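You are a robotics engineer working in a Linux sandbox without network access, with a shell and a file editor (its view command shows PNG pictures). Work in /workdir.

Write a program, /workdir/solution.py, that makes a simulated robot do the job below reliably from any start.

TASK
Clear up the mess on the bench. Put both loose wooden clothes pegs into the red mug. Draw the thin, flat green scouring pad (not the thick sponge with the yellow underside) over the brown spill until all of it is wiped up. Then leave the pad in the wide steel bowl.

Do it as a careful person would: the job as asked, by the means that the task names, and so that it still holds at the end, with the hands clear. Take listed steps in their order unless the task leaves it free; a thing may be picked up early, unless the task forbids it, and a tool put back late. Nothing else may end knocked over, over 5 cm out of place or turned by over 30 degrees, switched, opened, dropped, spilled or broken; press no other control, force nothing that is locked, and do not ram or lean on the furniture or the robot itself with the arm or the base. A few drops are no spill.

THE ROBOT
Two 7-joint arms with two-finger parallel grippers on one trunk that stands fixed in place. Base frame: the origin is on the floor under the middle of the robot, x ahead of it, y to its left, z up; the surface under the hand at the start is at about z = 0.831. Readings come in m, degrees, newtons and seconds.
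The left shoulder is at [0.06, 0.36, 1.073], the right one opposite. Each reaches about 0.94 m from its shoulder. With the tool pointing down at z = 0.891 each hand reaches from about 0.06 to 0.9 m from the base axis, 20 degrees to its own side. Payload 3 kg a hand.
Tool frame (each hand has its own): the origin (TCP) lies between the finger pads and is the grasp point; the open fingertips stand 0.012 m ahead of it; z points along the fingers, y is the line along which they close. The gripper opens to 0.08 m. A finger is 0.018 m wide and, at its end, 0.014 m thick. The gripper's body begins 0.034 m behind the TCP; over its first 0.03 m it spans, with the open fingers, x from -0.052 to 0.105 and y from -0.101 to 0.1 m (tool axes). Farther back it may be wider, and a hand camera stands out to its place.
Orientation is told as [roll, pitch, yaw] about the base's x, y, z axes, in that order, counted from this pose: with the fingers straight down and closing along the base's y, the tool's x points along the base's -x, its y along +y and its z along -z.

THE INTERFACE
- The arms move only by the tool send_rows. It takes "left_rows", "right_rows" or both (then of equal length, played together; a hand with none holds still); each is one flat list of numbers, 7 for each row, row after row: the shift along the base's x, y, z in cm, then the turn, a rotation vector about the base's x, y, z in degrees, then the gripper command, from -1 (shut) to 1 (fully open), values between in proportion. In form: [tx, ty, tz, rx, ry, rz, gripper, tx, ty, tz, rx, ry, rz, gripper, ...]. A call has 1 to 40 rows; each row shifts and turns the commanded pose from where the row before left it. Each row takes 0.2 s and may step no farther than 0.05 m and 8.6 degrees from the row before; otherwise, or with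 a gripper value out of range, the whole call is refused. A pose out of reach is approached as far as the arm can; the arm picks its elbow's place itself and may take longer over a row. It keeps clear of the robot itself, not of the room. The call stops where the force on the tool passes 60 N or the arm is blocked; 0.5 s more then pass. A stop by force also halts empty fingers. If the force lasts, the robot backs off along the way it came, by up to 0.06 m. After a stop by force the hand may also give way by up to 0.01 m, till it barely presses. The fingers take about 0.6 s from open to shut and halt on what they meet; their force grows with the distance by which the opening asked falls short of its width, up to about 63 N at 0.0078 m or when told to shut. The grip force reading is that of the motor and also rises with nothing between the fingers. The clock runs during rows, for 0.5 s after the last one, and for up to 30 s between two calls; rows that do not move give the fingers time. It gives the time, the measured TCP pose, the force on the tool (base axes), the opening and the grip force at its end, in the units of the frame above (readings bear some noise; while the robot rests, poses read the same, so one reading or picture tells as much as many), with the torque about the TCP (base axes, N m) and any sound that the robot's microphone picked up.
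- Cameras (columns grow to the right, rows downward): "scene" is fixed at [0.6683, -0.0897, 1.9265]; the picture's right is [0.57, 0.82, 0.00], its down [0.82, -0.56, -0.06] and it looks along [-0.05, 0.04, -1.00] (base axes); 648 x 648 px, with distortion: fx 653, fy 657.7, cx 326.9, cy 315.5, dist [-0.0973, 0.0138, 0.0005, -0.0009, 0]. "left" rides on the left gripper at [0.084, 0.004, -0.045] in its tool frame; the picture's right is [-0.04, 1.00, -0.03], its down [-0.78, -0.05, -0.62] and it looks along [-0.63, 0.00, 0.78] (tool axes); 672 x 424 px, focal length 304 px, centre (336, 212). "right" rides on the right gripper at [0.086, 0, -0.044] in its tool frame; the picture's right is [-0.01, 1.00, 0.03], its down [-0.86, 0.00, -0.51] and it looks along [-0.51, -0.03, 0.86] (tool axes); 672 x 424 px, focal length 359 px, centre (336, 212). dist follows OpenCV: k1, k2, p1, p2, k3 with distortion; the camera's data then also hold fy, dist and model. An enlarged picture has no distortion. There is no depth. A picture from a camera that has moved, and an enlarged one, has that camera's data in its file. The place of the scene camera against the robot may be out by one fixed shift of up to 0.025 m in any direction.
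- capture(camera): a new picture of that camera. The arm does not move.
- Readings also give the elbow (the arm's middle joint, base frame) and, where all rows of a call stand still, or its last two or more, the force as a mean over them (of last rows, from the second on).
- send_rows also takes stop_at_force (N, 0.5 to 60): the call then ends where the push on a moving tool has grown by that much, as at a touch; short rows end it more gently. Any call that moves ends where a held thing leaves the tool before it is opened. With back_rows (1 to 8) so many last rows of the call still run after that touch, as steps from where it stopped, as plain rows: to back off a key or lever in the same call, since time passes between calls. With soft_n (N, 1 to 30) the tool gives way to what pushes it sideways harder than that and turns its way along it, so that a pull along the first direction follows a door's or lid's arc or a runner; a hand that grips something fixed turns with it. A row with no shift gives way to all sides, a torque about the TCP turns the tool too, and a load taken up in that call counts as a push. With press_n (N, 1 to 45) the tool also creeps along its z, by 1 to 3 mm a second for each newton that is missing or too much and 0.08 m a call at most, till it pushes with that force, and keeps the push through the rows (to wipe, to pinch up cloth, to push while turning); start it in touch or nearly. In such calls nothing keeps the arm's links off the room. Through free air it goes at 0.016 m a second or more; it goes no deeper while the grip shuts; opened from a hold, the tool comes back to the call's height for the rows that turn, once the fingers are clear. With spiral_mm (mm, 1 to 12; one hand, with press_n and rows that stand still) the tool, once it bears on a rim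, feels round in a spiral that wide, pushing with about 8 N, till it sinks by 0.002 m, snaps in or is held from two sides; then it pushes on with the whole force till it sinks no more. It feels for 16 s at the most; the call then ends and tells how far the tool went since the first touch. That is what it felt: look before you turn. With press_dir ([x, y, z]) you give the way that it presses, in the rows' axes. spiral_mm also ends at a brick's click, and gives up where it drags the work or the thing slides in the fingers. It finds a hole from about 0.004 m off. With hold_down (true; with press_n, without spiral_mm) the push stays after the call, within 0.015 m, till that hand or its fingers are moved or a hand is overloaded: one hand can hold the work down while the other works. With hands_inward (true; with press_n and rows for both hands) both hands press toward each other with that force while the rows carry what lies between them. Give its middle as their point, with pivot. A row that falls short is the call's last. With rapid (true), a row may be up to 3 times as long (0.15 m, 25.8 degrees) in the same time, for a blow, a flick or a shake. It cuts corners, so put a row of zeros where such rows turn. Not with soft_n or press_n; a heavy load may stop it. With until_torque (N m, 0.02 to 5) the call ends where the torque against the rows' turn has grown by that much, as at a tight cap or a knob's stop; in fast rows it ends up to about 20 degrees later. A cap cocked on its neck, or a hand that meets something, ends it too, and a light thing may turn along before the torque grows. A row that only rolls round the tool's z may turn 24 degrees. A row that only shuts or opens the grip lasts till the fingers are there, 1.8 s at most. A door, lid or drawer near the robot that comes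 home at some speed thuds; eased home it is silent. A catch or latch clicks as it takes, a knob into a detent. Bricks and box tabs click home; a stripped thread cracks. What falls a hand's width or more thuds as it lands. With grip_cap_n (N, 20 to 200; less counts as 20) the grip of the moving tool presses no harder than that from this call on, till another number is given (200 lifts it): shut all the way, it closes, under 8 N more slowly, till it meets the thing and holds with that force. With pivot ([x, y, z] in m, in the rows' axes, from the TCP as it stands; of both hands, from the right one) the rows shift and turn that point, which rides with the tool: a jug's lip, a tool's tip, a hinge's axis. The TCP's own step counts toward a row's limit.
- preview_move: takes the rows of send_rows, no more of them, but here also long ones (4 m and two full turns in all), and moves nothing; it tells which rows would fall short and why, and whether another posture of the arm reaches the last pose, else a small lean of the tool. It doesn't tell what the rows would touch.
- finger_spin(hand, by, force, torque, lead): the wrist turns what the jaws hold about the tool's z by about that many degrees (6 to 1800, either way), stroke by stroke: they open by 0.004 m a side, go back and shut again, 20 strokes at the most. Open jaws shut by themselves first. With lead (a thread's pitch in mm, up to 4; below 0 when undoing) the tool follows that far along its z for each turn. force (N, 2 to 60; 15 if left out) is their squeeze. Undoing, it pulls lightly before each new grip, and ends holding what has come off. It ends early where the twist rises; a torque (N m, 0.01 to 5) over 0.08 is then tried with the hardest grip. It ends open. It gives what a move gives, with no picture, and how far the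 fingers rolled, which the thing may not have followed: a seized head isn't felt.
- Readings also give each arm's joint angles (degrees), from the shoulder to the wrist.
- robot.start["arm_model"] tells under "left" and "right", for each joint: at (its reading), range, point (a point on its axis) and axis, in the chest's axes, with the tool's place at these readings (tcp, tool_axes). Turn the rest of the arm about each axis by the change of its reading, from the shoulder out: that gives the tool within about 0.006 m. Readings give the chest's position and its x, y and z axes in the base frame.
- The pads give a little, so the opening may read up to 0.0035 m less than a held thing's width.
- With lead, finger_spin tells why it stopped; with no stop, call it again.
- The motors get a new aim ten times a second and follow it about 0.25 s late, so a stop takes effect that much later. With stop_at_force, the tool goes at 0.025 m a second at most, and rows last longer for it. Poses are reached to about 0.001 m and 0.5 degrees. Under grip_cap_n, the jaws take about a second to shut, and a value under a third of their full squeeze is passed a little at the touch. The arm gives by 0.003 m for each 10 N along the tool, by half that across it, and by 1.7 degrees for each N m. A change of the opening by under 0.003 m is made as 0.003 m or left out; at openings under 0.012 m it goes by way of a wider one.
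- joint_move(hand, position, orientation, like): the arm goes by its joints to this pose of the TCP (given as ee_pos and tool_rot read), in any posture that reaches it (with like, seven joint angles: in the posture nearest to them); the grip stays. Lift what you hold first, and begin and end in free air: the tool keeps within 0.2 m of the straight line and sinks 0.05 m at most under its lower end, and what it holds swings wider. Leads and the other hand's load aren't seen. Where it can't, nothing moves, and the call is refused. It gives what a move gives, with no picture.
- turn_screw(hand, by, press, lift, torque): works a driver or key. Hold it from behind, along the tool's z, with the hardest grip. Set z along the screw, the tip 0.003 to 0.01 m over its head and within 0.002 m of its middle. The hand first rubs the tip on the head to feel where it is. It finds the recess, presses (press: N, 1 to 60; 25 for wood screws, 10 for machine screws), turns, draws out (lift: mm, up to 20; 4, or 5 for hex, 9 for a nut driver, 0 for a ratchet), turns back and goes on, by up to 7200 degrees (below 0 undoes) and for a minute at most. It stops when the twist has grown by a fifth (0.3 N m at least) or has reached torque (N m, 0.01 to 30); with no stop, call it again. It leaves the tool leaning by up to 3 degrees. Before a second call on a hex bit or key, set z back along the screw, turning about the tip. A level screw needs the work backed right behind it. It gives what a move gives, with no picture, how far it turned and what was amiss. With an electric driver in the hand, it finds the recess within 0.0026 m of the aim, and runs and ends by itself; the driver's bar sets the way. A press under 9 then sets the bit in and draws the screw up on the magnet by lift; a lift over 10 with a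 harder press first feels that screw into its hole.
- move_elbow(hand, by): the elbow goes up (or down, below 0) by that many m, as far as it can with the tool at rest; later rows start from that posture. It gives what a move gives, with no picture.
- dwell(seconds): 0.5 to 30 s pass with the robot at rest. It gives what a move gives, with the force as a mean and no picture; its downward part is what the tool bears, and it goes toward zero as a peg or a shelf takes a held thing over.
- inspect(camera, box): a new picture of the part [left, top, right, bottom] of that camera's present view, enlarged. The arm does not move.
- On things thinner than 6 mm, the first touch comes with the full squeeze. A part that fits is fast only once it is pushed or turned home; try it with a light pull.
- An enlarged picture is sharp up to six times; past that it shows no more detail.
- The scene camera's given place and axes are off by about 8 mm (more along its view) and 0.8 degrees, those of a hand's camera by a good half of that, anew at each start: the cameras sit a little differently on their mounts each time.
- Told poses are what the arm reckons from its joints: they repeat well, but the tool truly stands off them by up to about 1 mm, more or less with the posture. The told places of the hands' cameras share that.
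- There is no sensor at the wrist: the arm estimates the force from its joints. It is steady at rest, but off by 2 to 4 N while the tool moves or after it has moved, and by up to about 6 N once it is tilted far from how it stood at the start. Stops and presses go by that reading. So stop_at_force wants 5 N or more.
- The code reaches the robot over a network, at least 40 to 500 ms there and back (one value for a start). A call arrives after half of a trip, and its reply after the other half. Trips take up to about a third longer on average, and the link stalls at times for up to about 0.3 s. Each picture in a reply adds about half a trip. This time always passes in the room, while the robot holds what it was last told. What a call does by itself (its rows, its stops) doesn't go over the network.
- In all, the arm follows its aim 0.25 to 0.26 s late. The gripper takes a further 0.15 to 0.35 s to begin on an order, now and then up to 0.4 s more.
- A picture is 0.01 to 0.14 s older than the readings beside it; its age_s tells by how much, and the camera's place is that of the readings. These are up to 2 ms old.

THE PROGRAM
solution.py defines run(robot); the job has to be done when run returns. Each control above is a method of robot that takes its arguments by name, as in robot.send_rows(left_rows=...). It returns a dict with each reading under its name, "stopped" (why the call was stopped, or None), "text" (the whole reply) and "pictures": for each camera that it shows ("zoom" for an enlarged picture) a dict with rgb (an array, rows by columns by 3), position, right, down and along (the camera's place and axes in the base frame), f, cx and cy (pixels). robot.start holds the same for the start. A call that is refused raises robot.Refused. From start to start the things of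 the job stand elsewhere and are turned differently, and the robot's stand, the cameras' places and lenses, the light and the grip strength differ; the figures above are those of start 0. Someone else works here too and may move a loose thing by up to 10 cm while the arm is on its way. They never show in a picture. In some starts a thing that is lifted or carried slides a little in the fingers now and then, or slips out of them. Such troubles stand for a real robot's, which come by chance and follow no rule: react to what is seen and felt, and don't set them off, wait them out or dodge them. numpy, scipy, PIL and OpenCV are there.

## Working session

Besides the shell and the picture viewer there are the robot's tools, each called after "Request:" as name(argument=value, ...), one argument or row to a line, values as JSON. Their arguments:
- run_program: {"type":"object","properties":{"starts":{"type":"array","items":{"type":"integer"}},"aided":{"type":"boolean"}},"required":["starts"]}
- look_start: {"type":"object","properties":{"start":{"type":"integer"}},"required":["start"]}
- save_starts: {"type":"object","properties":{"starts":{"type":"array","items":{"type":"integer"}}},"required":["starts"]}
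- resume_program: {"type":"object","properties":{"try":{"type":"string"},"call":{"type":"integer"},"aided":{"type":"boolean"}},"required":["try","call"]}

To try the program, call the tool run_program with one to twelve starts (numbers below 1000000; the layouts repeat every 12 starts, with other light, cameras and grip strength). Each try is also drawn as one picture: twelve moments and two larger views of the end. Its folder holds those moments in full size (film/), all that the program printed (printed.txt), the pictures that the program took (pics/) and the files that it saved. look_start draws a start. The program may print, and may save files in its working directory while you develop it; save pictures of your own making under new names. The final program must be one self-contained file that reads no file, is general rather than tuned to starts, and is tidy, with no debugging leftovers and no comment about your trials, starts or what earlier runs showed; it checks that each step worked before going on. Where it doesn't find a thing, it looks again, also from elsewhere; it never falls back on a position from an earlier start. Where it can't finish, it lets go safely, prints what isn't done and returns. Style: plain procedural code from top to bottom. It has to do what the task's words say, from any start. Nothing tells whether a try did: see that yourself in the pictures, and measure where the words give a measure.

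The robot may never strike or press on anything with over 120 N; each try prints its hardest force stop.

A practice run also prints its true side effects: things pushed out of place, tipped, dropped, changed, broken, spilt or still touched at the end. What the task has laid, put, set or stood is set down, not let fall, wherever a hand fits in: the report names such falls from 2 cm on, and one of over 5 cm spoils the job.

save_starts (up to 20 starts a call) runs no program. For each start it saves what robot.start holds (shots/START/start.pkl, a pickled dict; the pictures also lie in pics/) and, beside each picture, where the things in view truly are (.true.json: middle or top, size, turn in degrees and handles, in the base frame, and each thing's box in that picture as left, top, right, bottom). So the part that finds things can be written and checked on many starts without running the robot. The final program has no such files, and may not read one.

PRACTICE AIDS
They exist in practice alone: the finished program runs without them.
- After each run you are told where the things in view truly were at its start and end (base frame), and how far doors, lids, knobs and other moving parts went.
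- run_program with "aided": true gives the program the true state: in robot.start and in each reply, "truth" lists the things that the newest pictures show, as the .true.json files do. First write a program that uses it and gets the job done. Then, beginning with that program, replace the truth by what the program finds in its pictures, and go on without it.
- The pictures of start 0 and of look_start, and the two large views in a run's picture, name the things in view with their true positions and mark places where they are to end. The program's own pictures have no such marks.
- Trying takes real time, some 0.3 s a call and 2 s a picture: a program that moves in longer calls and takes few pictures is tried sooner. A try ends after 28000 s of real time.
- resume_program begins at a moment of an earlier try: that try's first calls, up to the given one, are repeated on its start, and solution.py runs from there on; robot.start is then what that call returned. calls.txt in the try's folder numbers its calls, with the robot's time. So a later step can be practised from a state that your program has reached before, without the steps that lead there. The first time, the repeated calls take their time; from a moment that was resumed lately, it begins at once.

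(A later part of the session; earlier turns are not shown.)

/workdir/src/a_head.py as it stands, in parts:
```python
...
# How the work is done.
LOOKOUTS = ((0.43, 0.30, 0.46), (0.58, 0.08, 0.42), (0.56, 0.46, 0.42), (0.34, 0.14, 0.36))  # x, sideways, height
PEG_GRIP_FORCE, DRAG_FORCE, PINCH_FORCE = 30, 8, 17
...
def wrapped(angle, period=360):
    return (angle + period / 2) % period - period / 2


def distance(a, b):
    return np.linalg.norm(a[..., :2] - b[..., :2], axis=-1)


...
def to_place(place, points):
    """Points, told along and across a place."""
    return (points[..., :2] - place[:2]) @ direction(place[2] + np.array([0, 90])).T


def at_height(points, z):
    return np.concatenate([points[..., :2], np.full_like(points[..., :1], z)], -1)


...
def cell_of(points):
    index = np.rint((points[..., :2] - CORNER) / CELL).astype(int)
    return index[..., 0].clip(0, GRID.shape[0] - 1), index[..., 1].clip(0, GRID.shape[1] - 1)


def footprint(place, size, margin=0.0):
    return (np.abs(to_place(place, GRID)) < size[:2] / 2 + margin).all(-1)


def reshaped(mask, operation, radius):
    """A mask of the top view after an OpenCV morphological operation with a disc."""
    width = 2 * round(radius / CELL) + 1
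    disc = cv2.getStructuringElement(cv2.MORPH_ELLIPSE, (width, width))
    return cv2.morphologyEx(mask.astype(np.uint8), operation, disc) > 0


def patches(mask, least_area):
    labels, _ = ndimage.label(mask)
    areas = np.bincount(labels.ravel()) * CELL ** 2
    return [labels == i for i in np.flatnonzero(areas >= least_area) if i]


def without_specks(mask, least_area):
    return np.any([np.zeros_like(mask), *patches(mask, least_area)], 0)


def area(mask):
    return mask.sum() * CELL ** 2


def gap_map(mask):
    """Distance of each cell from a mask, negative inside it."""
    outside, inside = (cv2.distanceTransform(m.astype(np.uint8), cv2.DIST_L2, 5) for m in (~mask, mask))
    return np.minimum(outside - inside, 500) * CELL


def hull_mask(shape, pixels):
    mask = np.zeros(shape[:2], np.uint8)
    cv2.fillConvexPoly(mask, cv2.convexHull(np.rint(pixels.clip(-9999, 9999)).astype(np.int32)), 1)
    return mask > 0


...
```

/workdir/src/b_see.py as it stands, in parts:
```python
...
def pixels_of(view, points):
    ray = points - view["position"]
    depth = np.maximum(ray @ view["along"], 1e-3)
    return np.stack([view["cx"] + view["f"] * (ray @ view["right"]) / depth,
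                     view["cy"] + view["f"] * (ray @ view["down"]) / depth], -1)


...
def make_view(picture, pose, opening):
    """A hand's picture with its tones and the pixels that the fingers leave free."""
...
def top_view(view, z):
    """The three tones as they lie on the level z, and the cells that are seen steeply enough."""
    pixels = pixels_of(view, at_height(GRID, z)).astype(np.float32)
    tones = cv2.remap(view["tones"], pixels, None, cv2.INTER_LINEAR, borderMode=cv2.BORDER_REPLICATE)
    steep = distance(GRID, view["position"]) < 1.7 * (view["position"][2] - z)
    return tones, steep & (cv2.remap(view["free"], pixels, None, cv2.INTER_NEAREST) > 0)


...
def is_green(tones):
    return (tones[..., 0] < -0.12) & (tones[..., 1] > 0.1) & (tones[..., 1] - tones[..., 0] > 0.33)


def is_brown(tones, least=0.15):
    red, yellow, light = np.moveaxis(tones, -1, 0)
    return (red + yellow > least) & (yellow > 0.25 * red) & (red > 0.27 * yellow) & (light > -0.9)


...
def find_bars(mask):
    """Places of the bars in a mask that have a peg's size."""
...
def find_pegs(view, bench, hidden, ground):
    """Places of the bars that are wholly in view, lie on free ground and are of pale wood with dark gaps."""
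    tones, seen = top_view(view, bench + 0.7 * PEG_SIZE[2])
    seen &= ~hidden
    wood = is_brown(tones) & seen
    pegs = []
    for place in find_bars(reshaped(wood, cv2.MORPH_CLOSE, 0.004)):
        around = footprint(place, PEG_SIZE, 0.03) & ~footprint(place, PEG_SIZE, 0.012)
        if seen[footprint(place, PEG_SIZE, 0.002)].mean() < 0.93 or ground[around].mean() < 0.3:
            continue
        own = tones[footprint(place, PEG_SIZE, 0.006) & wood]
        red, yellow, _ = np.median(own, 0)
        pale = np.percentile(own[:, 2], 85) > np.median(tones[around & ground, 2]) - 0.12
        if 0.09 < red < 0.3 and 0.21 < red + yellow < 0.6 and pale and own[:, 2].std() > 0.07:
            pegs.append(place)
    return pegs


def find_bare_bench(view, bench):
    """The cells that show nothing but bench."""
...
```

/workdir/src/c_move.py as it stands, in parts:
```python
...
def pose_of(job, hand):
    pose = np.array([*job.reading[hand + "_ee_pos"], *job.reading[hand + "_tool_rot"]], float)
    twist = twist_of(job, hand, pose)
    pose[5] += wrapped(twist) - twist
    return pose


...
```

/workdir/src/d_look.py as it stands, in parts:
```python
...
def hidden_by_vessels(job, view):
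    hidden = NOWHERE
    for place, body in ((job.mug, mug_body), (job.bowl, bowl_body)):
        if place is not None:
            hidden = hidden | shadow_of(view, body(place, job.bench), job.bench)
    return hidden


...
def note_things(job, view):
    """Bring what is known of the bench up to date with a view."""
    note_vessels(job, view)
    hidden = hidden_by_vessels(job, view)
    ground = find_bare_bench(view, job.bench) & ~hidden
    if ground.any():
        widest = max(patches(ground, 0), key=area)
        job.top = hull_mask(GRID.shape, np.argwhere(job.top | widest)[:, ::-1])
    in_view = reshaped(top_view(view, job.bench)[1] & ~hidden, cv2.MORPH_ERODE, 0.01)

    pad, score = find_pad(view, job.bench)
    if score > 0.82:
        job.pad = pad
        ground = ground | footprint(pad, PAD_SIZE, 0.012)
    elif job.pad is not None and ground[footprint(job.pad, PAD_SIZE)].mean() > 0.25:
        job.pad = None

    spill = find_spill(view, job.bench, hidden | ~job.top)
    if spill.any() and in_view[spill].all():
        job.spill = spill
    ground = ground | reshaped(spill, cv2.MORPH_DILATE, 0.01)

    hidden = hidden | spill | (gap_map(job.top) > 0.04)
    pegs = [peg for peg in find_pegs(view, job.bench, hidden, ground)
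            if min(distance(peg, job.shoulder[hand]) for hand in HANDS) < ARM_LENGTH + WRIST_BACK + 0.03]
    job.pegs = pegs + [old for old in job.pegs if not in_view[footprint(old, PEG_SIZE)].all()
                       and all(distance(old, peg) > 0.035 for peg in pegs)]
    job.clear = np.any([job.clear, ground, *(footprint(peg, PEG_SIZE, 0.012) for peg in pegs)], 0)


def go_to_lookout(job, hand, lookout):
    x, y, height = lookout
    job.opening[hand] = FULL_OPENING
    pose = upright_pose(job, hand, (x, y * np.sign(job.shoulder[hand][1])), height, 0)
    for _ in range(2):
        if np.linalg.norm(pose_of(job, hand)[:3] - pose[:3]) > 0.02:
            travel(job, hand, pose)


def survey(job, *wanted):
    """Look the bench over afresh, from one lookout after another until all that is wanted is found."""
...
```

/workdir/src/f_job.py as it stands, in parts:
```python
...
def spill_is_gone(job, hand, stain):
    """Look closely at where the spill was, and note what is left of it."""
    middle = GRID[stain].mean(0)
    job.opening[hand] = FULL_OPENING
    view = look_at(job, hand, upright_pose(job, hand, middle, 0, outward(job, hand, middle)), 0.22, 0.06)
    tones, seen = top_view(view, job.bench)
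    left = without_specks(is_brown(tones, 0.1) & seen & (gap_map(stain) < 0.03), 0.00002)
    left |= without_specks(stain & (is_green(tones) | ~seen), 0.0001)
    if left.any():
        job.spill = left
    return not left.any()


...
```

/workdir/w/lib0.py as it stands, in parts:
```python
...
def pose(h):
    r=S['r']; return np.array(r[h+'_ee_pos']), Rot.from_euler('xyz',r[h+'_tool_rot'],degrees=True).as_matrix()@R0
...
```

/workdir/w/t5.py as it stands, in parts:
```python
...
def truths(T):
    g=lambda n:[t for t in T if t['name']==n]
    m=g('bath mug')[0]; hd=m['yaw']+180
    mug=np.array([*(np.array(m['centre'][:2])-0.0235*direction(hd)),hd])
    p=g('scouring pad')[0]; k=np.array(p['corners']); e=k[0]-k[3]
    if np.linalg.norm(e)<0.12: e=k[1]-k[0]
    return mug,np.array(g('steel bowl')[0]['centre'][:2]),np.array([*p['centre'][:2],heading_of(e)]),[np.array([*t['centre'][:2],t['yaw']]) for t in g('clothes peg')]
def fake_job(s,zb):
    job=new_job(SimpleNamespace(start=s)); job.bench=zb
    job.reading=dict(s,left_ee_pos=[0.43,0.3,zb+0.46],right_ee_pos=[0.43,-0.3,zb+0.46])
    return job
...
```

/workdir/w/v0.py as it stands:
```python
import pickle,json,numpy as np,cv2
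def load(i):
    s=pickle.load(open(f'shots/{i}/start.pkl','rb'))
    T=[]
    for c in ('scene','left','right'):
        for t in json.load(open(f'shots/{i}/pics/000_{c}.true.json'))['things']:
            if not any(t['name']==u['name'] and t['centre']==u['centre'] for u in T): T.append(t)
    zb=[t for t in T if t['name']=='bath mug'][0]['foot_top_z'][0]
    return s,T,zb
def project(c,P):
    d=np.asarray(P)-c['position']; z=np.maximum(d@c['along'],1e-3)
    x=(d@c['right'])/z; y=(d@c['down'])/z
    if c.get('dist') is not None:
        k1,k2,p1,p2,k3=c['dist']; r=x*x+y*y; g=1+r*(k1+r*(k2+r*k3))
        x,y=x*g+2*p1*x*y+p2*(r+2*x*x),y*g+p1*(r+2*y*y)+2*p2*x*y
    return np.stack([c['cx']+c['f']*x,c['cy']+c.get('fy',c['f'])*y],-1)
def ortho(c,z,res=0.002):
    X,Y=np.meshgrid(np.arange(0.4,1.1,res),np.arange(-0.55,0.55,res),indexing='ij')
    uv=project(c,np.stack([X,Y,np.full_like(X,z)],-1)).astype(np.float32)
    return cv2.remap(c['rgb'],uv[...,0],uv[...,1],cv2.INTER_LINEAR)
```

```bash
cd /workdir && cat > w/t6.py <<'E'
import sys; sys.path.insert(0,'w')
from t5 import *
ims=[]
for f in sorted(glob.glob('runs/*/survey.pkl')):
    i=int(f.split('start')[1].split('/')[0])
    if str(i) not in sys.argv[1:]: continue
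    s,T,zb=v0.load(i); r=pickle.load(open(f,'rb')); job=fake_job(s,zb); row=[]
    for h,c in zip(HANDS,r):
        v=make_view(c['pictures'][h],pose_of(job,h),0.08); note_things(job,v)
        im=cv2.remap(v['rgb'],pixels_of(v,at_height(GRID,zb)).astype(np.float32),None,cv2.INTER_LINEAR)
        for m,col in((job.top,(255,255,0)),(top_view(v,zb)[1],(0,255,255)),(job.clear,(255,0,255))):
            im[m&~reshaped(m,cv2.MORPH_ERODE,0.002)]=col
        for p in job.pegs: m=footprint(p,PEG_SIZE,0.004); im[m&~reshaped(m,cv2.MORPH_ERODE,0.002)]=(255,0,0)
        row.append(im[::-1,::-1])
    ims.append(np.hstack(row))
cv2.imwrite('w/a.png',np.vstack(ims)[...,::-1])
E
python w/t6.py 14 39 && echo ok
```

```text
ok
```

View /workdir/w/a.png

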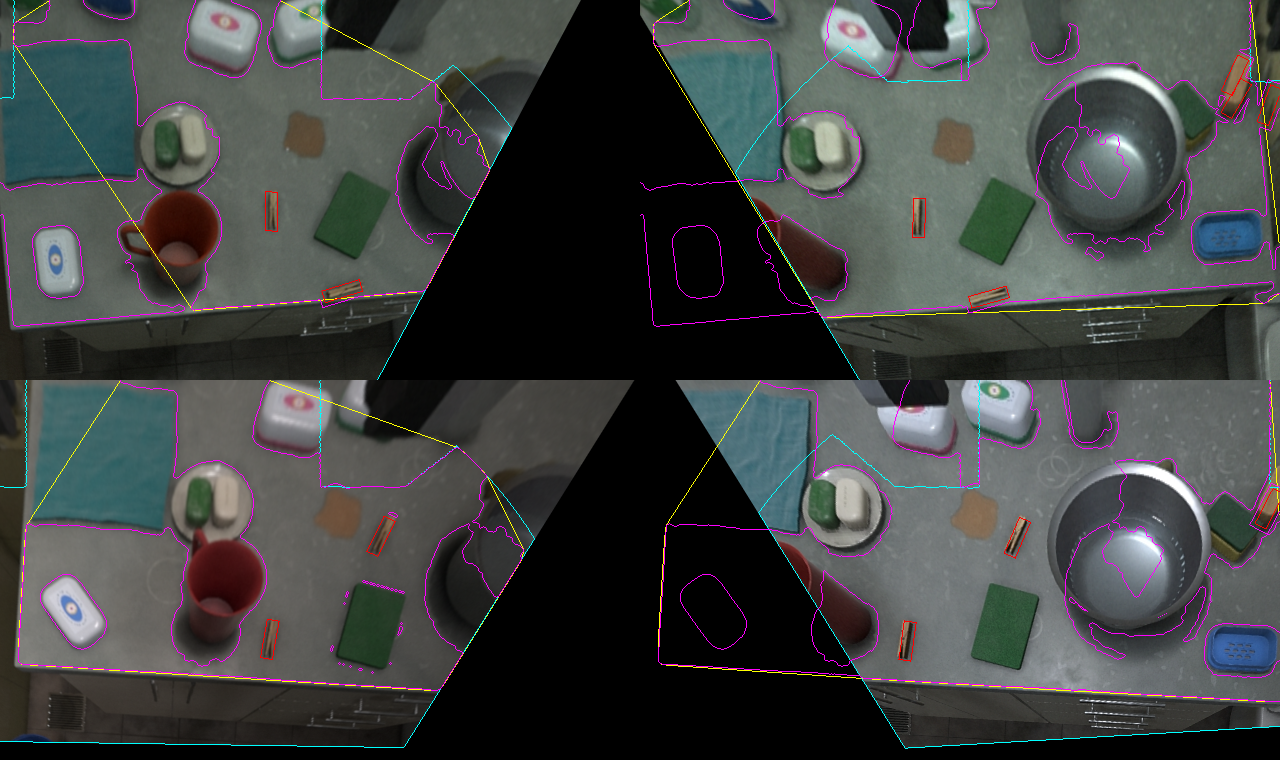

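```bash
cd /workdir && cat > w/sub.py <<'E'
def sub(f,a,b):
    p='/workdir/src/'+[n for n in __import__('os').listdir('/workdir/src') if n.startswith(f+'_')][0]
    s=open(p).read(); assert s.count(a)==1,(f,s.count(a),a[:60]); open(p,'w').write(s.replace(a,b))
E
python - <<'E'
import sys; sys.path.insert(0,'w')
from sub import sub
sub('b','''    seen &= ~hidden
    wood = is_brown(tones) & seen
    pegs = []
    for place in find_bars(reshaped(wood, cv2.MORPH_CLOSE, 0.004)):
        around = footprint(place, PEG_SIZE, 0.03) & ~footprint(place, PEG_SIZE, 0.012)
        if seen[footprint(place, PEG_SIZE, 0.002)].mean() < 0.93 or ground[around].mean() < 0.3:
            continue
        own = tones[footprint(place, PEG_SIZE, 0.006) & wood]
''','''    seen &= ~hidden
    wood = is_brown(tones) & seen
    pegs = []
    for place in find_bars(reshaped(wood, cv2.MORPH_CLOSE, 0.004)):
        beyond = (np.abs(to_place(place, GRID)) - PEG_SIZE[:2] / 2).max(-1)
        beside, around = (beyond > 0.005) & (beyond < 0.011), (beyond > 0.012) & (beyond < 0.03)
        if seen[beyond < 0.002].mean() < 0.93 or wood[beside].mean() > 0.17 or ground[around].mean() < 0.3:
            continue
        own = tones[(beyond < 0.006) & wood]
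''')
sub('b',"0.09 < red < 0.3 and","0.09 < red < 0.28 and")
sub('b','''"""Places of the bars that are wholly in view, lie on free ground and are of pale wood with dark gaps."""''','''"""Places of the bars that are wholly in view, lie alone on free ground and are of pale wood with dark gaps."""''')
sub('b','''    return tones, steep & (cv2.remap(view["free"], pixels, None, cv2.INTER_NEAREST) > 0)''','''    seen = steep & (cv2.remap(view["free"], pixels, None, cv2.INTER_NEAREST) > 0)
    return tones, np.pad(seen[4:-4, 4:-4], 4)''')
sub('d','''    if ground.any():
        widest = max(patches(ground, 0), key=area)
        job.top = hull_mask(GRID.shape, np.argwhere(job.top | widest)[:, ::-1])
    in_view = reshaped(top_view(view, job.bench)[1] & ~hidden, cv2.MORPH_ERODE, 0.01)
''','''    tones, seen = top_view(view, job.bench)
    for patch in patches(ground, 0.025):
        if np.median(tones[patch, 2]) > -0.35:
            job.top = hull_mask(GRID.shape, np.argwhere(job.top | patch)[:, ::-1])
    in_view = reshaped(seen & ~hidden, cv2.MORPH_ERODE, 0.006)
''')
sub('d','if spill.any() and in_view[spill].all():','if spill.any() and (job.spill is None or in_view[spill].all()):')
sub('d','''    pegs = [peg for peg in find_pegs(view, job.bench, hidden, ground)
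            if min(''','''    pegs = [peg for peg in find_pegs(view, job.bench, hidden, ground)
            if off_bench[cell_of(peg)] < 0.012 and min(''')
sub('d','''    hidden = hidden | spill | (gap_map(job.top) > 0.04)
''','''    off_bench = gap_map(job.top)
    hidden = hidden | spill | (off_bench > 0.045)
''')
sub('d','''    for _ in range(2):
        if np.linalg''','''    pose[4] = LOOKOUT_PITCH
    for _ in range(2):
        if np.linalg''')
sub('a','''LOOKOUTS = ((0.43, 0.30, 0.46),''','''LOOKOUT_PITCH = -4
LOOKOUTS = ((0.43, 0.30, 0.47),''')
E
cat > w/t7.py <<'E'
import sys; sys.path.insert(0,'w')
from t5 import *
def allviews():
    for f in sorted(glob.glob('runs/*/survey.pkl')):
        i=int(f.split('start')[1].split('/')[0]); s,T,zb=v0.load(i); r=pickle.load(open(f,'rb')); job=fake_job(s,zb)
        yield f'v{i}',T,job,[make_view(c['pictures'][h],pose_of(job,h),0.08) for h,c in zip(HANDS,r)]
    for i in range(60):
        s,T,zb=v0.load(i); job=fake_job(s,zb); job.reading=s
        yield f's{i}',T,job,[make_view(s['pictures'][h],pose_of(job,h),0.08) for h in HANDS]
n=0
for name,T,job,views in allviews():
    mug,bowl,pad,pegs=truths(T)
    for h,v in zip(HANDS,views):
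        job.pegs=[]; note_things(job,v)
        ok=reshaped(top_view(v,job.bench+0.007)[1]&~hidden_by_vessels(job,v),cv2.MORPH_ERODE,0.012)
        for p in job.pegs:
            if min(distance(p,t) for t in pegs)>0.035: print(name,h,'FALSE',p)
            else: n+=1
        for t in pegs:
            if ok[footprint(t,PEG_SIZE)].all() and not any(distance(p,t)<0.035 for p in job.pegs): print(name,h,'MISS',t)
    for k,t in(('mug',mug),('bowl',bowl),('pad',pad)):
        x=getattr(job,k)
        if x is not None and distance(x,t)>0.02: print(name,k,'off',x,t)
    if job.mug is not None and abs(wrapped(job.mug[2]-mug[2]))>15: print(name,'handle',job.mug,mug)
    if job.spill is not None and distance(GRID[job.spill].mean(0),np.array([0.85,0]))>0.1: print(name,'spill',GRID[job.spill].mean(0),area(job.spill))
print(n)
E
python w/t7.py
```

```text
v24 right FALSE [ 0.884 -0.623 -6.261]
v36 right FALSE [ 0.887 -0.622 -8.881]
v37 right FALSE [ 0.863 -0.622 -6.844]
s1 right FALSE [ 0.86  -0.622 -2.676]
s13 right FALSE [ 0.866 -0.621 -6.633]
s13 handle [  0.552   0.238 128.   ] [  0.554   0.235 244.   ]
s18 handle [  0.558   0.24  148.   ] [  0.559   0.244 204.   ]
s25 handle [  0.552   0.232 120.   ] [  0.554   0.236 244.   ]
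s26 handle [  0.588   0.278 156.   ] [ 0.587  0.278 85.   ]
s30 handle [  0.556   0.24  140.   ] [  0.559   0.244 204.   ]
s35 right MISS [   0.524    0.266 -144.   ]
s37 right FALSE [ 0.863 -0.622 -6.32 ]
s42 handle [  0.558   0.238 136.   ] [  0.559   0.244 204.   ]
s47 left MISS [   0.497    0.19  -161.   ]
s49 right FALSE [ 0.866 -0.621 -6.804]
s59 left MISS [   0.497    0.19  -161.   ]
s59 left MISS [   0.524    0.266 -144.   ]
260
```

```bash
cd /workdir && cat > w/t6.py <<'E'
import sys; sys.path.insert(0,'w')
from t5 import *
ims=[]
for i,box in((35,(0,130,340,500)),(47,(0,130,340,500)),(59,(0,130,340,500)),(13,(180,310,0,160))):
    s,T,zb=v0.load(i); job=fake_job(s,zb); job.reading=s; row=[]
    for h in HANDS:
        v=make_view(s['pictures'][h],pose_of(job,h),0.08); note_things(job,v)
        im=cv2.remap(v['rgb'],pixels_of(v,at_height(GRID,zb)).astype(np.float32),None,cv2.INTER_LINEAR)
        im=(255*(im/255)**0.7).astype(np.uint8)
        for m,col in((job.top,(255,255,0)),(top_view(v,zb)[1]&~hidden_by_vessels(job,v),(0,255,255)),(find_bare_bench(v,zb),(255,0,255))):
            im[m&~reshaped(m,cv2.MORPH_ERODE,0.002)]=col
        for p in job.pegs: m=footprint(p,PEG_SIZE,0.004); im[m&~reshaped(m,cv2.MORPH_ERODE,0.002)]=(255,0,0)
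        row.append(cv2.resize(im[box[0]:box[1],box[2]:box[3]][::-1,::-1],None,fx=2,fy=2))
    ims.append(np.vstack(row))
cv2.imwrite('w/a.png',np.hstack(ims)[...,::-1])
E
python w/t6.py && echo ok
```

```text
ok
```

View /workdir/w/a.png

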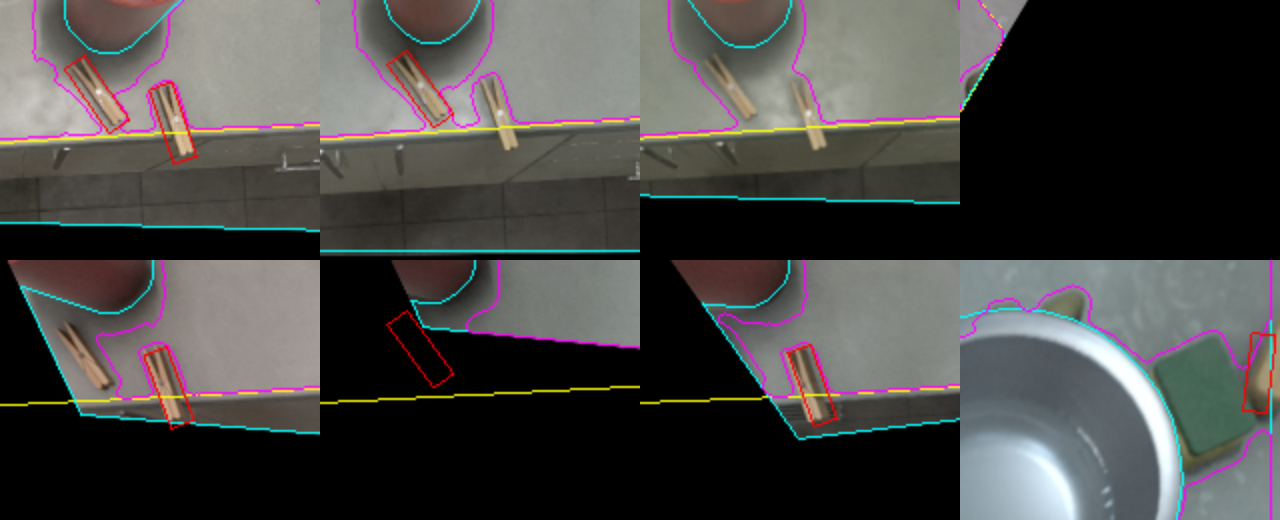

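```bash
cd /workdir && python - <<'E'
import sys; sys.path.insert(0,'w')
from sub import sub
sub('b','def find_pegs(view, bench, hidden, ground):','def find_pegs(view, bench, hidden):')
sub('b','''    pegs = []
    for place in find_bars''','''    ground = seen & (is_green(tones) | (np.hypot(tones[..., 0], tones[..., 1]) < 0.1) & (tones[..., 2] > -0.6))
    pegs = []
    for place in find_bars''')
sub('b','''        if seen[beyond < 0.002].mean() < 0.93 or wood[beside].mean() > 0.17 or ground[around].mean() < 0.3:
            continue
''','''        in_view = seen[beyond < 0.002].mean() > 0.93 and seen[beside].mean() > 0.7
        if not in_view or wood[beside].mean() > 0.17 or ground[around].mean() < 0.25:
            continue
''')
sub('b','''    return without_specks(reshaped(seen & ~covered & (smooth[..., 2] > -0.8), cv2.MORPH_OPEN, 0.006), 0.008)
''','''    plain = reshaped(seen & ~covered & (smooth[..., 2] > -0.8), cv2.MORPH_OPEN, 0.006)
    return without_specks(plain, 0.008) | (plain & (np.abs(smooth[..., 2]) < 0.2))
''')
sub('d','find_pegs(view, job.bench, hidden, ground)','find_pegs(view, job.bench, hidden)')
sub('e','''    return SimpleNamespace(mug=gap_map((distance(GRID, job.mug) < MUG_RADIUS) | handle),
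                           bowl=gap_map(distance(GRID, job.bowl) < BOWL_RADIUS),
                           clutter=gap_map(reshaped(job.top & ~job.clear, cv2.MORPH_OPEN, 0.008)),''','''    to_mug, to_bowl = distance(GRID, job.mug) - MUG_RADIUS, distance(GRID, job.bowl) - BOWL_RADIUS
    shaded = np.minimum(to_mug, to_bowl) < 0.03
    return SimpleNamespace(mug=np.minimum(to_mug, gap_map(handle)), bowl=to_bowl,
                           clutter=gap_map(reshaped(job.top & ~job.clear & ~shaded, cv2.MORPH_OPEN, 0.008)),''')
E
python w/t7.py | grep -v handle
cat > w/dev.py <<'E'


# ---- development log
import time as _time, traceback as _tb
_log=[]; _depth=[0]
def _fmt(x):
    if isinstance(x,SimpleNamespace):
        if hasattr(x,'robot'): return ''
        if hasattr(x,'poses'): return f'<{x.hand} c={x.cost:.2f} o={x.opening:.3f} off={to_place(x.place,x.poses[0])[0]:.3f} turn={wrapped(x.poses[0,5]-x.place[2],180):.0f} {_fmt(x.poses[0])}>'
        return 'ns'
    if isinstance(x,dict): return 'view'
    if isinstance(x,np.ndarray):
        if x.dtype==bool and x.ndim==2: return f'mask({area(x)*1e4:.1f}cm2 {_fmt(GRID[x].mean(0)) if x.any() else ""})'
        return '['+' '.join(f'{v:.3f}' if abs(v)<1.5 else f'{v:.0f}' for v in x.ravel()[:6])+']'
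    if isinstance(x,float): return f'{x:.4f}'
    if isinstance(x,(list,tuple)): return '('+','.join(_fmt(v) for v in x)+')'
    return str(x)
def _out(s):
    with open('log.txt','a') as f: f.write(' '*_depth[0]+s+'\n')
class _Robot:
    def __init__(s,r): s.r=r; s.n=0; s.start=r.start; s.Refused=r.Refused
    def __getattr__(s,name):
        def call(**k):
            s.n+=1; r=getattr(s.r,name)(**k)
            if name=='send_rows':
                h='left' if 'left_rows' in k else 'right'
                _out(f"#{s.n} {h[0]} t={r['t']:.1f} n={len(k[h+'_rows'])//7} {_fmt(np.array(r[h+'_ee_pos']))} {r[h+'_tool_rot']} F{r[h+'_contact_force']} w={r[h+'_width']} g={r[h+'_grip_force']} j7={r[h+'_joint angles'][6]} {[a for a in k if 'rows' not in a] or ''} {'STOP '+r['stopped'] if r['stopped'] else ''}")
            else: _out(f'@{s.n} {name} {k}')
            return r
        return call
def _wrap(name):
    fn=globals()[name]
    def w(*a,**k):
        _depth[0]+=1
        try: r=fn(*a,**k)
        finally: _depth[0]-=1
        extra=''
        if name=='note_things': j=a[0]; extra=f' mug{_fmt(j.mug)} bowl{_fmt(j.bowl)} pad{_fmt(j.pad)} {_fmt(j.spill)} pegs{_fmt(j.pegs)}'
        if name=='spill_is_gone': extra=' '+_fmt(a[0].spill)
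        _out(f'{name}({" ".join(_fmt(x) for x in a[1:] if not isinstance(x,(dict,SimpleNamespace)) and not callable(x))}) -> {_fmt(r)}{extra}')
        return r
    globals()[name]=w
for _n in 'note_things find_mug find_bowl find_pad survey plan_next_peg plan_peg_shift plan_pad_lift plan_pad_shift plan_wipe lower carry_over touch_bench drag grip_peg lay_peg_down release_in_mug wood_in_mug clear_pegs spill_is_gone wipe_spill holds_pad pinch_pad pad_is_in_bowl stow_pad'.split():
    if _n in globals(): _wrap(_n)
_run=run
def run(robot):
    try: _run(_Robot(robot))
    except Exception: _out(_tb.format_exc()); raise
E
cat > w/build.sh <<'E'
cd /workdir; cat src/[a-f]_*.py > solution.py; [ "$1" = final ] || cat $@ w/dev.py >> solution.py; python -c "import ast;ast.parse(open('solution.py').read())"; wc -l solution.py
E
sh w/build.sh
```

```text
s11 left FALSE [  0.775   0.273 -86.088]
s47 left MISS [   0.497    0.19  -161.   ]
s59 left MISS [   0.497    0.19  -161.   ]
261
1012 solution.py
```

```bash
cd /workdir && cat > w/pegdbg.py <<'E'
import sys; sys.path.insert(0,'w')
from t5 import *
def why(job,view,near=None):
    hidden=hidden_by_vessels(job,view)|(gap_map(job.top)>0.045)
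    tones, seen = top_view(view, job.bench + 0.7 * PEG_SIZE[2]); seen &= ~hidden
    wood = is_brown(tones) & seen
    ground = seen & (is_green(tones) | (np.hypot(tones[..., 0], tones[..., 1]) < 0.1) & (tones[..., 2] > -0.6))
    for place in find_bars(reshaped(wood, cv2.MORPH_CLOSE, 0.004)):
        if near is not None and distance(place,np.array(near))>0.04: continue
        beyond = (np.abs(to_place(place, GRID)) - PEG_SIZE[:2] / 2).max(-1)
        beside, around = (beyond > 0.005) & (beyond < 0.011), (beyond > 0.012) & (beyond < 0.03)
        own = tones[(beyond < 0.006) & wood]
        print(place,'seen,seenb,woodb,ground',np.array([seen[beyond < 0.002].mean(),seen[beside].mean(),wood[beside].mean(),ground[around].mean()]),'tone',np.median(own,0),'pale,std,area',np.array([np.percentile(own[:, 2], 85)-np.median(tones[around & ground, 2]),own[:,2].std(),len(own)*0.04]),'off',gap_map(job.top)[cell_of(place)])
if __name__=='__main__':
  for i,p in((11,(0.775,0.273)),(47,(0.497,0.19)),(59,(0.497,0.19))):
    s,T,zb=v0.load(i); job=fake_job(s,zb); job.reading=s
    v=make_view(s['pictures']['left'],pose_of(job,'left'),0.08); note_things(job,v); why(job,v,p)
E
python w/pegdbg.py
```

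```text
[  0.775   0.273 -86.088] seen,seenb,woodb,ground [1.    0.932 0.027 0.676] tone [ 0.123  0.099 -0.271] pale,std,area [0.133 0.251 7.96 ] off -0.28
```

```bash
cd /workdir && cat > w/t8.py <<'E'
import sys; sys.path.insert(0,'w')
from t5 import *
ims=[]
for i in (47,59):
    s,T,zb=v0.load(i); job=fake_job(s,zb); job.reading=s
    v=make_view(s['pictures']['left'],pose_of(job,'left'),0.08)
    tones,seen=top_view(v,zb+0.007); t=tones[20:120,370:490]
    ims.append(np.hstack([np.clip((t[...,0]+t[...,1])*600,0,255),is_brown(t)*255,np.clip((t[...,2]+1)*180,0,255)]).astype(np.uint8)[::-1,::-1])
cv2.imwrite('w/a.png',cv2.resize(np.hstack(ims),None,fx=1.8,fy=1.8,interpolation=0))
E
python w/t8.py && echo ok
```

```text
ok
```

View /workdir/w/a.png

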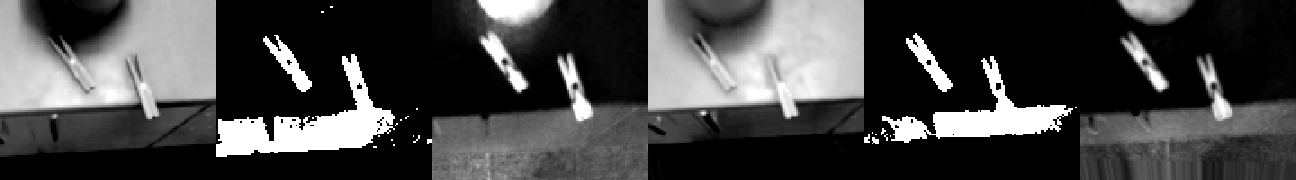

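```bash
cd /workdir && python - <<'E'
import sys; sys.path.insert(0,'w')
from sub import sub
sub('b','''    red, yellow, light = np.moveaxis(tones, -1, 0)
    return (red + yellow > least) & (yellow > 0.25 * red) & (red > 0.27 * yellow) & (light > -0.9)''','''    """Dark parts need more colour, since the shade below the bench is brownish too."""
    red, yellow, light = np.moveaxis(tones, -1, 0)
    coloured = red + yellow > least + 0.4 * np.maximum(-0.2 - light, 0)
    return coloured & (yellow > 0.25 * red) & (red > 0.27 * yellow) & (light > -0.9)''')
sub('b','0.21 < red + yellow','0.235 < red + yellow')
E
python w/t7.py | grep -v handle; sh w/build.sh
```

```text
v13 right FALSE [ 0.871 -0.62  -9.347]
v37 right FALSE [ 0.865 -0.622 -8.605]
s11 left FALSE [ 0.778  0.272 82.698]
s49 right FALSE [ 0.867 -0.621 -7.921]
263
1014 solution.py
```

```bash
cd /workdir && python - <<'E'
import sys; sys.path.insert(0,'w')
from sub import sub
sub('b','seen[beside].mean() > 0.7','seen[beside].mean() > 0.8')
E
sh w/build.sh
```

```text
1014 solution.py
```

Request:
run_program(
  starts=[0,4,5,11],
)

```text
start 0: the program ran to its end; ended at 202 s after 87 calls; force stops 0; side effects: none; picture: runs/009_start0/film.png
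truly, at the start (base frame, m): clothes peg middle [0.747, 0.051, 0.836], turned -52.0 degrees; bath mug middle [0.622, 0.251, 0.89], turned -62.0 degrees; clothes peg middle [0.523, -0.107, 0.836], turned 70.0 degrees; scouring pad middle [0.678, -0.107, 0.836]; steel bowl middle [0.723, -0.365, 0.877], turned -180.0 degrees; peg jaw middle [0.519, -0.101, 0.836], turned to -0.0 degrees (shut 0.0, open 14.0); soap box lid middle [0.599, 0.404, 0.845], turned -180.0 degrees; peg jaw middle [0.754, 0.051, 0.836], turned to -0.0 degrees (shut 0.0, open 14.0); bar of soap middle [0.83, 0.219, 0.848], turned 178.0 degrees; bar of soap middle [0.834, 0.168, 0.848], turned -177.0 degrees
truly, at the end (base frame, m): clothes peg middle [0.632, 0.236, 0.851], turned -71.0 degrees; bath mug middle [0.622, 0.251, 0.89], turned -62.0 degrees; clothes peg middle [0.634, 0.231, 0.84], turned 73.0 degrees; scouring pad middle [0.727, -0.363, 0.875]; steel bowl middle [0.723, -0.365, 0.877], turned -180.0 degrees
truly, parts that move: peg jaw turns from 0 (shut) to 14 (open) degrees: -0 at the start, -0 to -0 on the way, -0 at the end; peg jaw turns from 0 (shut) to 14 (open) degrees: -0 at the start, -0 to -0 on the way, -0 at the end; peg jaw turns from 0 (shut) to 14 (open) degrees: -0 at the start, -0 to -0 on the way, -0 at the end; right bench cupboard door turns from 0 (shut) to 108 (open) degrees: 0 at the start, 0 to 0 on the way, 0 at the end; top bench chest drawer slides from 0 (shut) to 535 (open) mm: -0 at the start, -0 to -0 on the way, -0 at the end; peg jaw turns from 0 (shut) to 14 (open) degrees: -0 at the start, -0 to -0 on the way, -0 at the end; peg jaw turns from 0 (shut) to 14 (open) degrees: -0 at the start, -0 to -0 on the way, -0 at the end; peg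 jaw turns from 0 (shut) to 14 (open) degrees: -0 at the start, -0 to -0 on the way, -0 at the end
Done.

start 4: the program ran to its end; ended at 168 s after 87 calls; force stops 0; side effects: none; picture: runs/009_start4/film.png
truly, at the start (base frame, m): clothes peg middle [0.925, 0.097, 0.843], turned -33.0 degrees; bath mug middle [0.644, 0.322, 0.896], turned 123.0 degrees; clothes peg middle [0.558, 0.167, 0.843], turned 65.0 degrees; scouring pad middle [0.625, -0.049, 0.842]; steel bowl middle [0.702, -0.286, 0.884], turned 175.0 degrees; peg jaw middle [0.555, 0.173, 0.842], turned to -0.0 degrees (shut 0.0, open 14.0); soap box lid middle [0.675, 0.491, 0.851], turned 167.0 degrees
truly, at the end (base frame, m): clothes peg middle [0.925, 0.097, 0.843], turned -33.0 degrees; bath mug middle [0.644, 0.322, 0.896], turned 123.0 degrees; clothes peg middle [0.635, 0.339, 0.847], turned 65.0 degrees; scouring pad middle [0.702, -0.284, 0.881]; steel bowl middle [0.702, -0.286, 0.884], turned 175.0 degrees
truly, parts that move: peg jaw turns from 0 (shut) to 14 (open) degrees: -0 at the start, -0 to -0 on the way, -0 at the end; peg jaw turns from 0 (shut) to 14 (open) degrees: -0 at the start, -0 to -0 on the way, -0 at the end; peg jaw turns from 0 (shut) to 14 (open) degrees: -0 at the start, -0 to -0 on the way, -0 at the end; right bench cupboard door turns from 0 (shut) to 108 (open) degrees: 0 at the start, 0 to 0 on the way, 0 at the end; peg jaw turns from 0 (shut) to 14 (open) degrees: -0 at the start, -0 to -0 on the way, -0 at the end; peg jaw turns from 0 (shut) to 14 (open) degrees: -0 at the start, -0 to -0 on the way, -0 at the end; peg jaw turns from 0 (shut) to 14 (open) degrees: -0 at the start, -0 to -0 on the way, -0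 at the end; peg jaw turns from 0 (shut) to 14 (open) degrees: -0 at the start, -0 to -0 on the way, -0 at the end
Not done: the pegs are not both in the mug

start 5: the program ran to its end; ended at 377 s after 178 calls; force stops 0; side effects: none; picture: runs/009_start5/film.png
truly, at the start (base frame, m): clothes peg middle [0.768, 0.051, 0.832], turned -6.0 degrees; bath mug middle [0.643, 0.265, 0.886], turned -68.0 degrees; clothes peg middle [0.822, -0.103, 0.832], turned -90.0 degrees; scouring pad middle [0.676, -0.007, 0.831]; steel bowl middle [0.792, -0.312, 0.873], turned -178.0 degrees; soap box lid middle [0.649, 0.455, 0.841], turned -178.0 degrees
truly, at the end (base frame, m): clothes peg middle [0.677, 0.192, 0.835], turned 14.0 degrees; bath mug middle [0.643, 0.265, 0.886], turned -68.0 degrees; clothes peg middle [0.651, 0.242, 0.839], turned -7.0 degrees; scouring pad middle [0.79, -0.314, 0.871]; steel bowl middle [0.792, -0.312, 0.873], turned -178.0 degrees
truly, parts that move: peg jaw turns from 0 (shut) to 14 (open) degrees: -0 at the start, -0 to -0 on the way, -0 at the end; peg jaw turns from 0 (shut) to 14 (open) degrees: -0 at the start, -0 to -0 on the way, -0 at the end; top bench chest drawer slides from 0 (shut) to 535 (open) mm: -0 at the start, -0 to -0 on the way, -0 at the end; second bench chest drawer slides from 0 (shut) to 535 (open) mm: 0 at the start, 0 to 0 on the way, 0 at the end; peg jaw turns from 0 (shut) to 14 (open) degrees: -0 at the start, -0 to -0 on the way, -0 at the end; peg jaw turns from 0 (shut) to 14 (open) degrees: -0 at the start, -0 to -0 on the way, -0 at the end; peg jaw turns from 0 (shut) to 14 (open) degrees: -0 at the start, -0 to -0 on the way, -0 at the end; peg jaw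 turns from 0 (shut) to 14 (open) degrees: -0 at the start, -0 to -0 on the way, -0 at the end
Not done: the pegs are not both in the mug

start 11: the program ran to its end; ended at 231 s after 109 calls; force stops 0; side effects: none; picture: runs/009_start11/film.png
truly, at the start (base frame, m): clothes peg middle [0.497, 0.19, 0.847], turned -161.0 degrees; bath mug middle [0.636, 0.254, 0.9], turned -175.0 degrees; clothes peg middle [0.524, 0.266, 0.847], turned -144.0 degrees; scouring pad middle [0.616, -0.031, 0.846]; steel bowl middle [0.727, -0.265, 0.888], turned -177.0 degrees; peg jaw middle [0.523, 0.259, 0.846], turned to -0.0 degrees (shut 0.0, open 14.0); peg jaw middle [0.495, 0.183, 0.846], turned to -0.0 degrees (shut 0.0, open 14.0); soap box lid middle [0.612, 0.483, 0.855], turned -121.0 degrees; bar of soap middle [0.811, 0.273, 0.858], turned -174.0 degrees; bar of soap middle [0.804, 0.324, 0.858], turned -179.0 degrees
truly, at the end (base frame, m): clothes peg middle [0.62, 0.242, 0.853], turned -158.0 degrees; bath mug middle [0.636, 0.254, 0.9], turned -175.0 degrees; clothes peg middle [0.524, 0.266, 0.847], turned -144.0 degrees; scouring pad middle [0.724, -0.273, 0.885]; steel bowl middle [0.727, -0.265, 0.888], turned -177.0 degrees
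truly, parts that move: peg jaw turns from 0 (shut) to 14 (open) degrees: -0 at the start, -0 to -0 on the way, -0 at the end; peg jaw turns from 0 (shut) to 14 (open) degrees: -0 at the start, -0 to -0 on the way, -0 at the end; right bench cupboard door turns from 0 (shut) to 108 (open) degrees: 0 at the start, 0 to 0 on the way, 0 at the end; top bench chest drawer slides from 0 (shut) to 535 (open) mm: -0 at the start, -0 to -0 on the way, -0 at the end; peg jaw turns from 0 (shut) to 14 (open) degrees: -0 at the start, -0 to -0 on the way, -0 at the end; peg jaw turns from 0 (shut) to 14 (open) degrees: -0 at the start, -0 to -0 on the way, -0 at the end; peg jaw turns from 0 (shut) to 14 (open) degrees: -0 at the start, -0 to -0 on the way, -0 at the end; peg jaw turns from 0 (shut) to 14 (open) degrees: -0 at the start, -0 to -0 on the way, -0 at the end
Not done: the pegs are not both in the mug; the pad is not in the bowl
```

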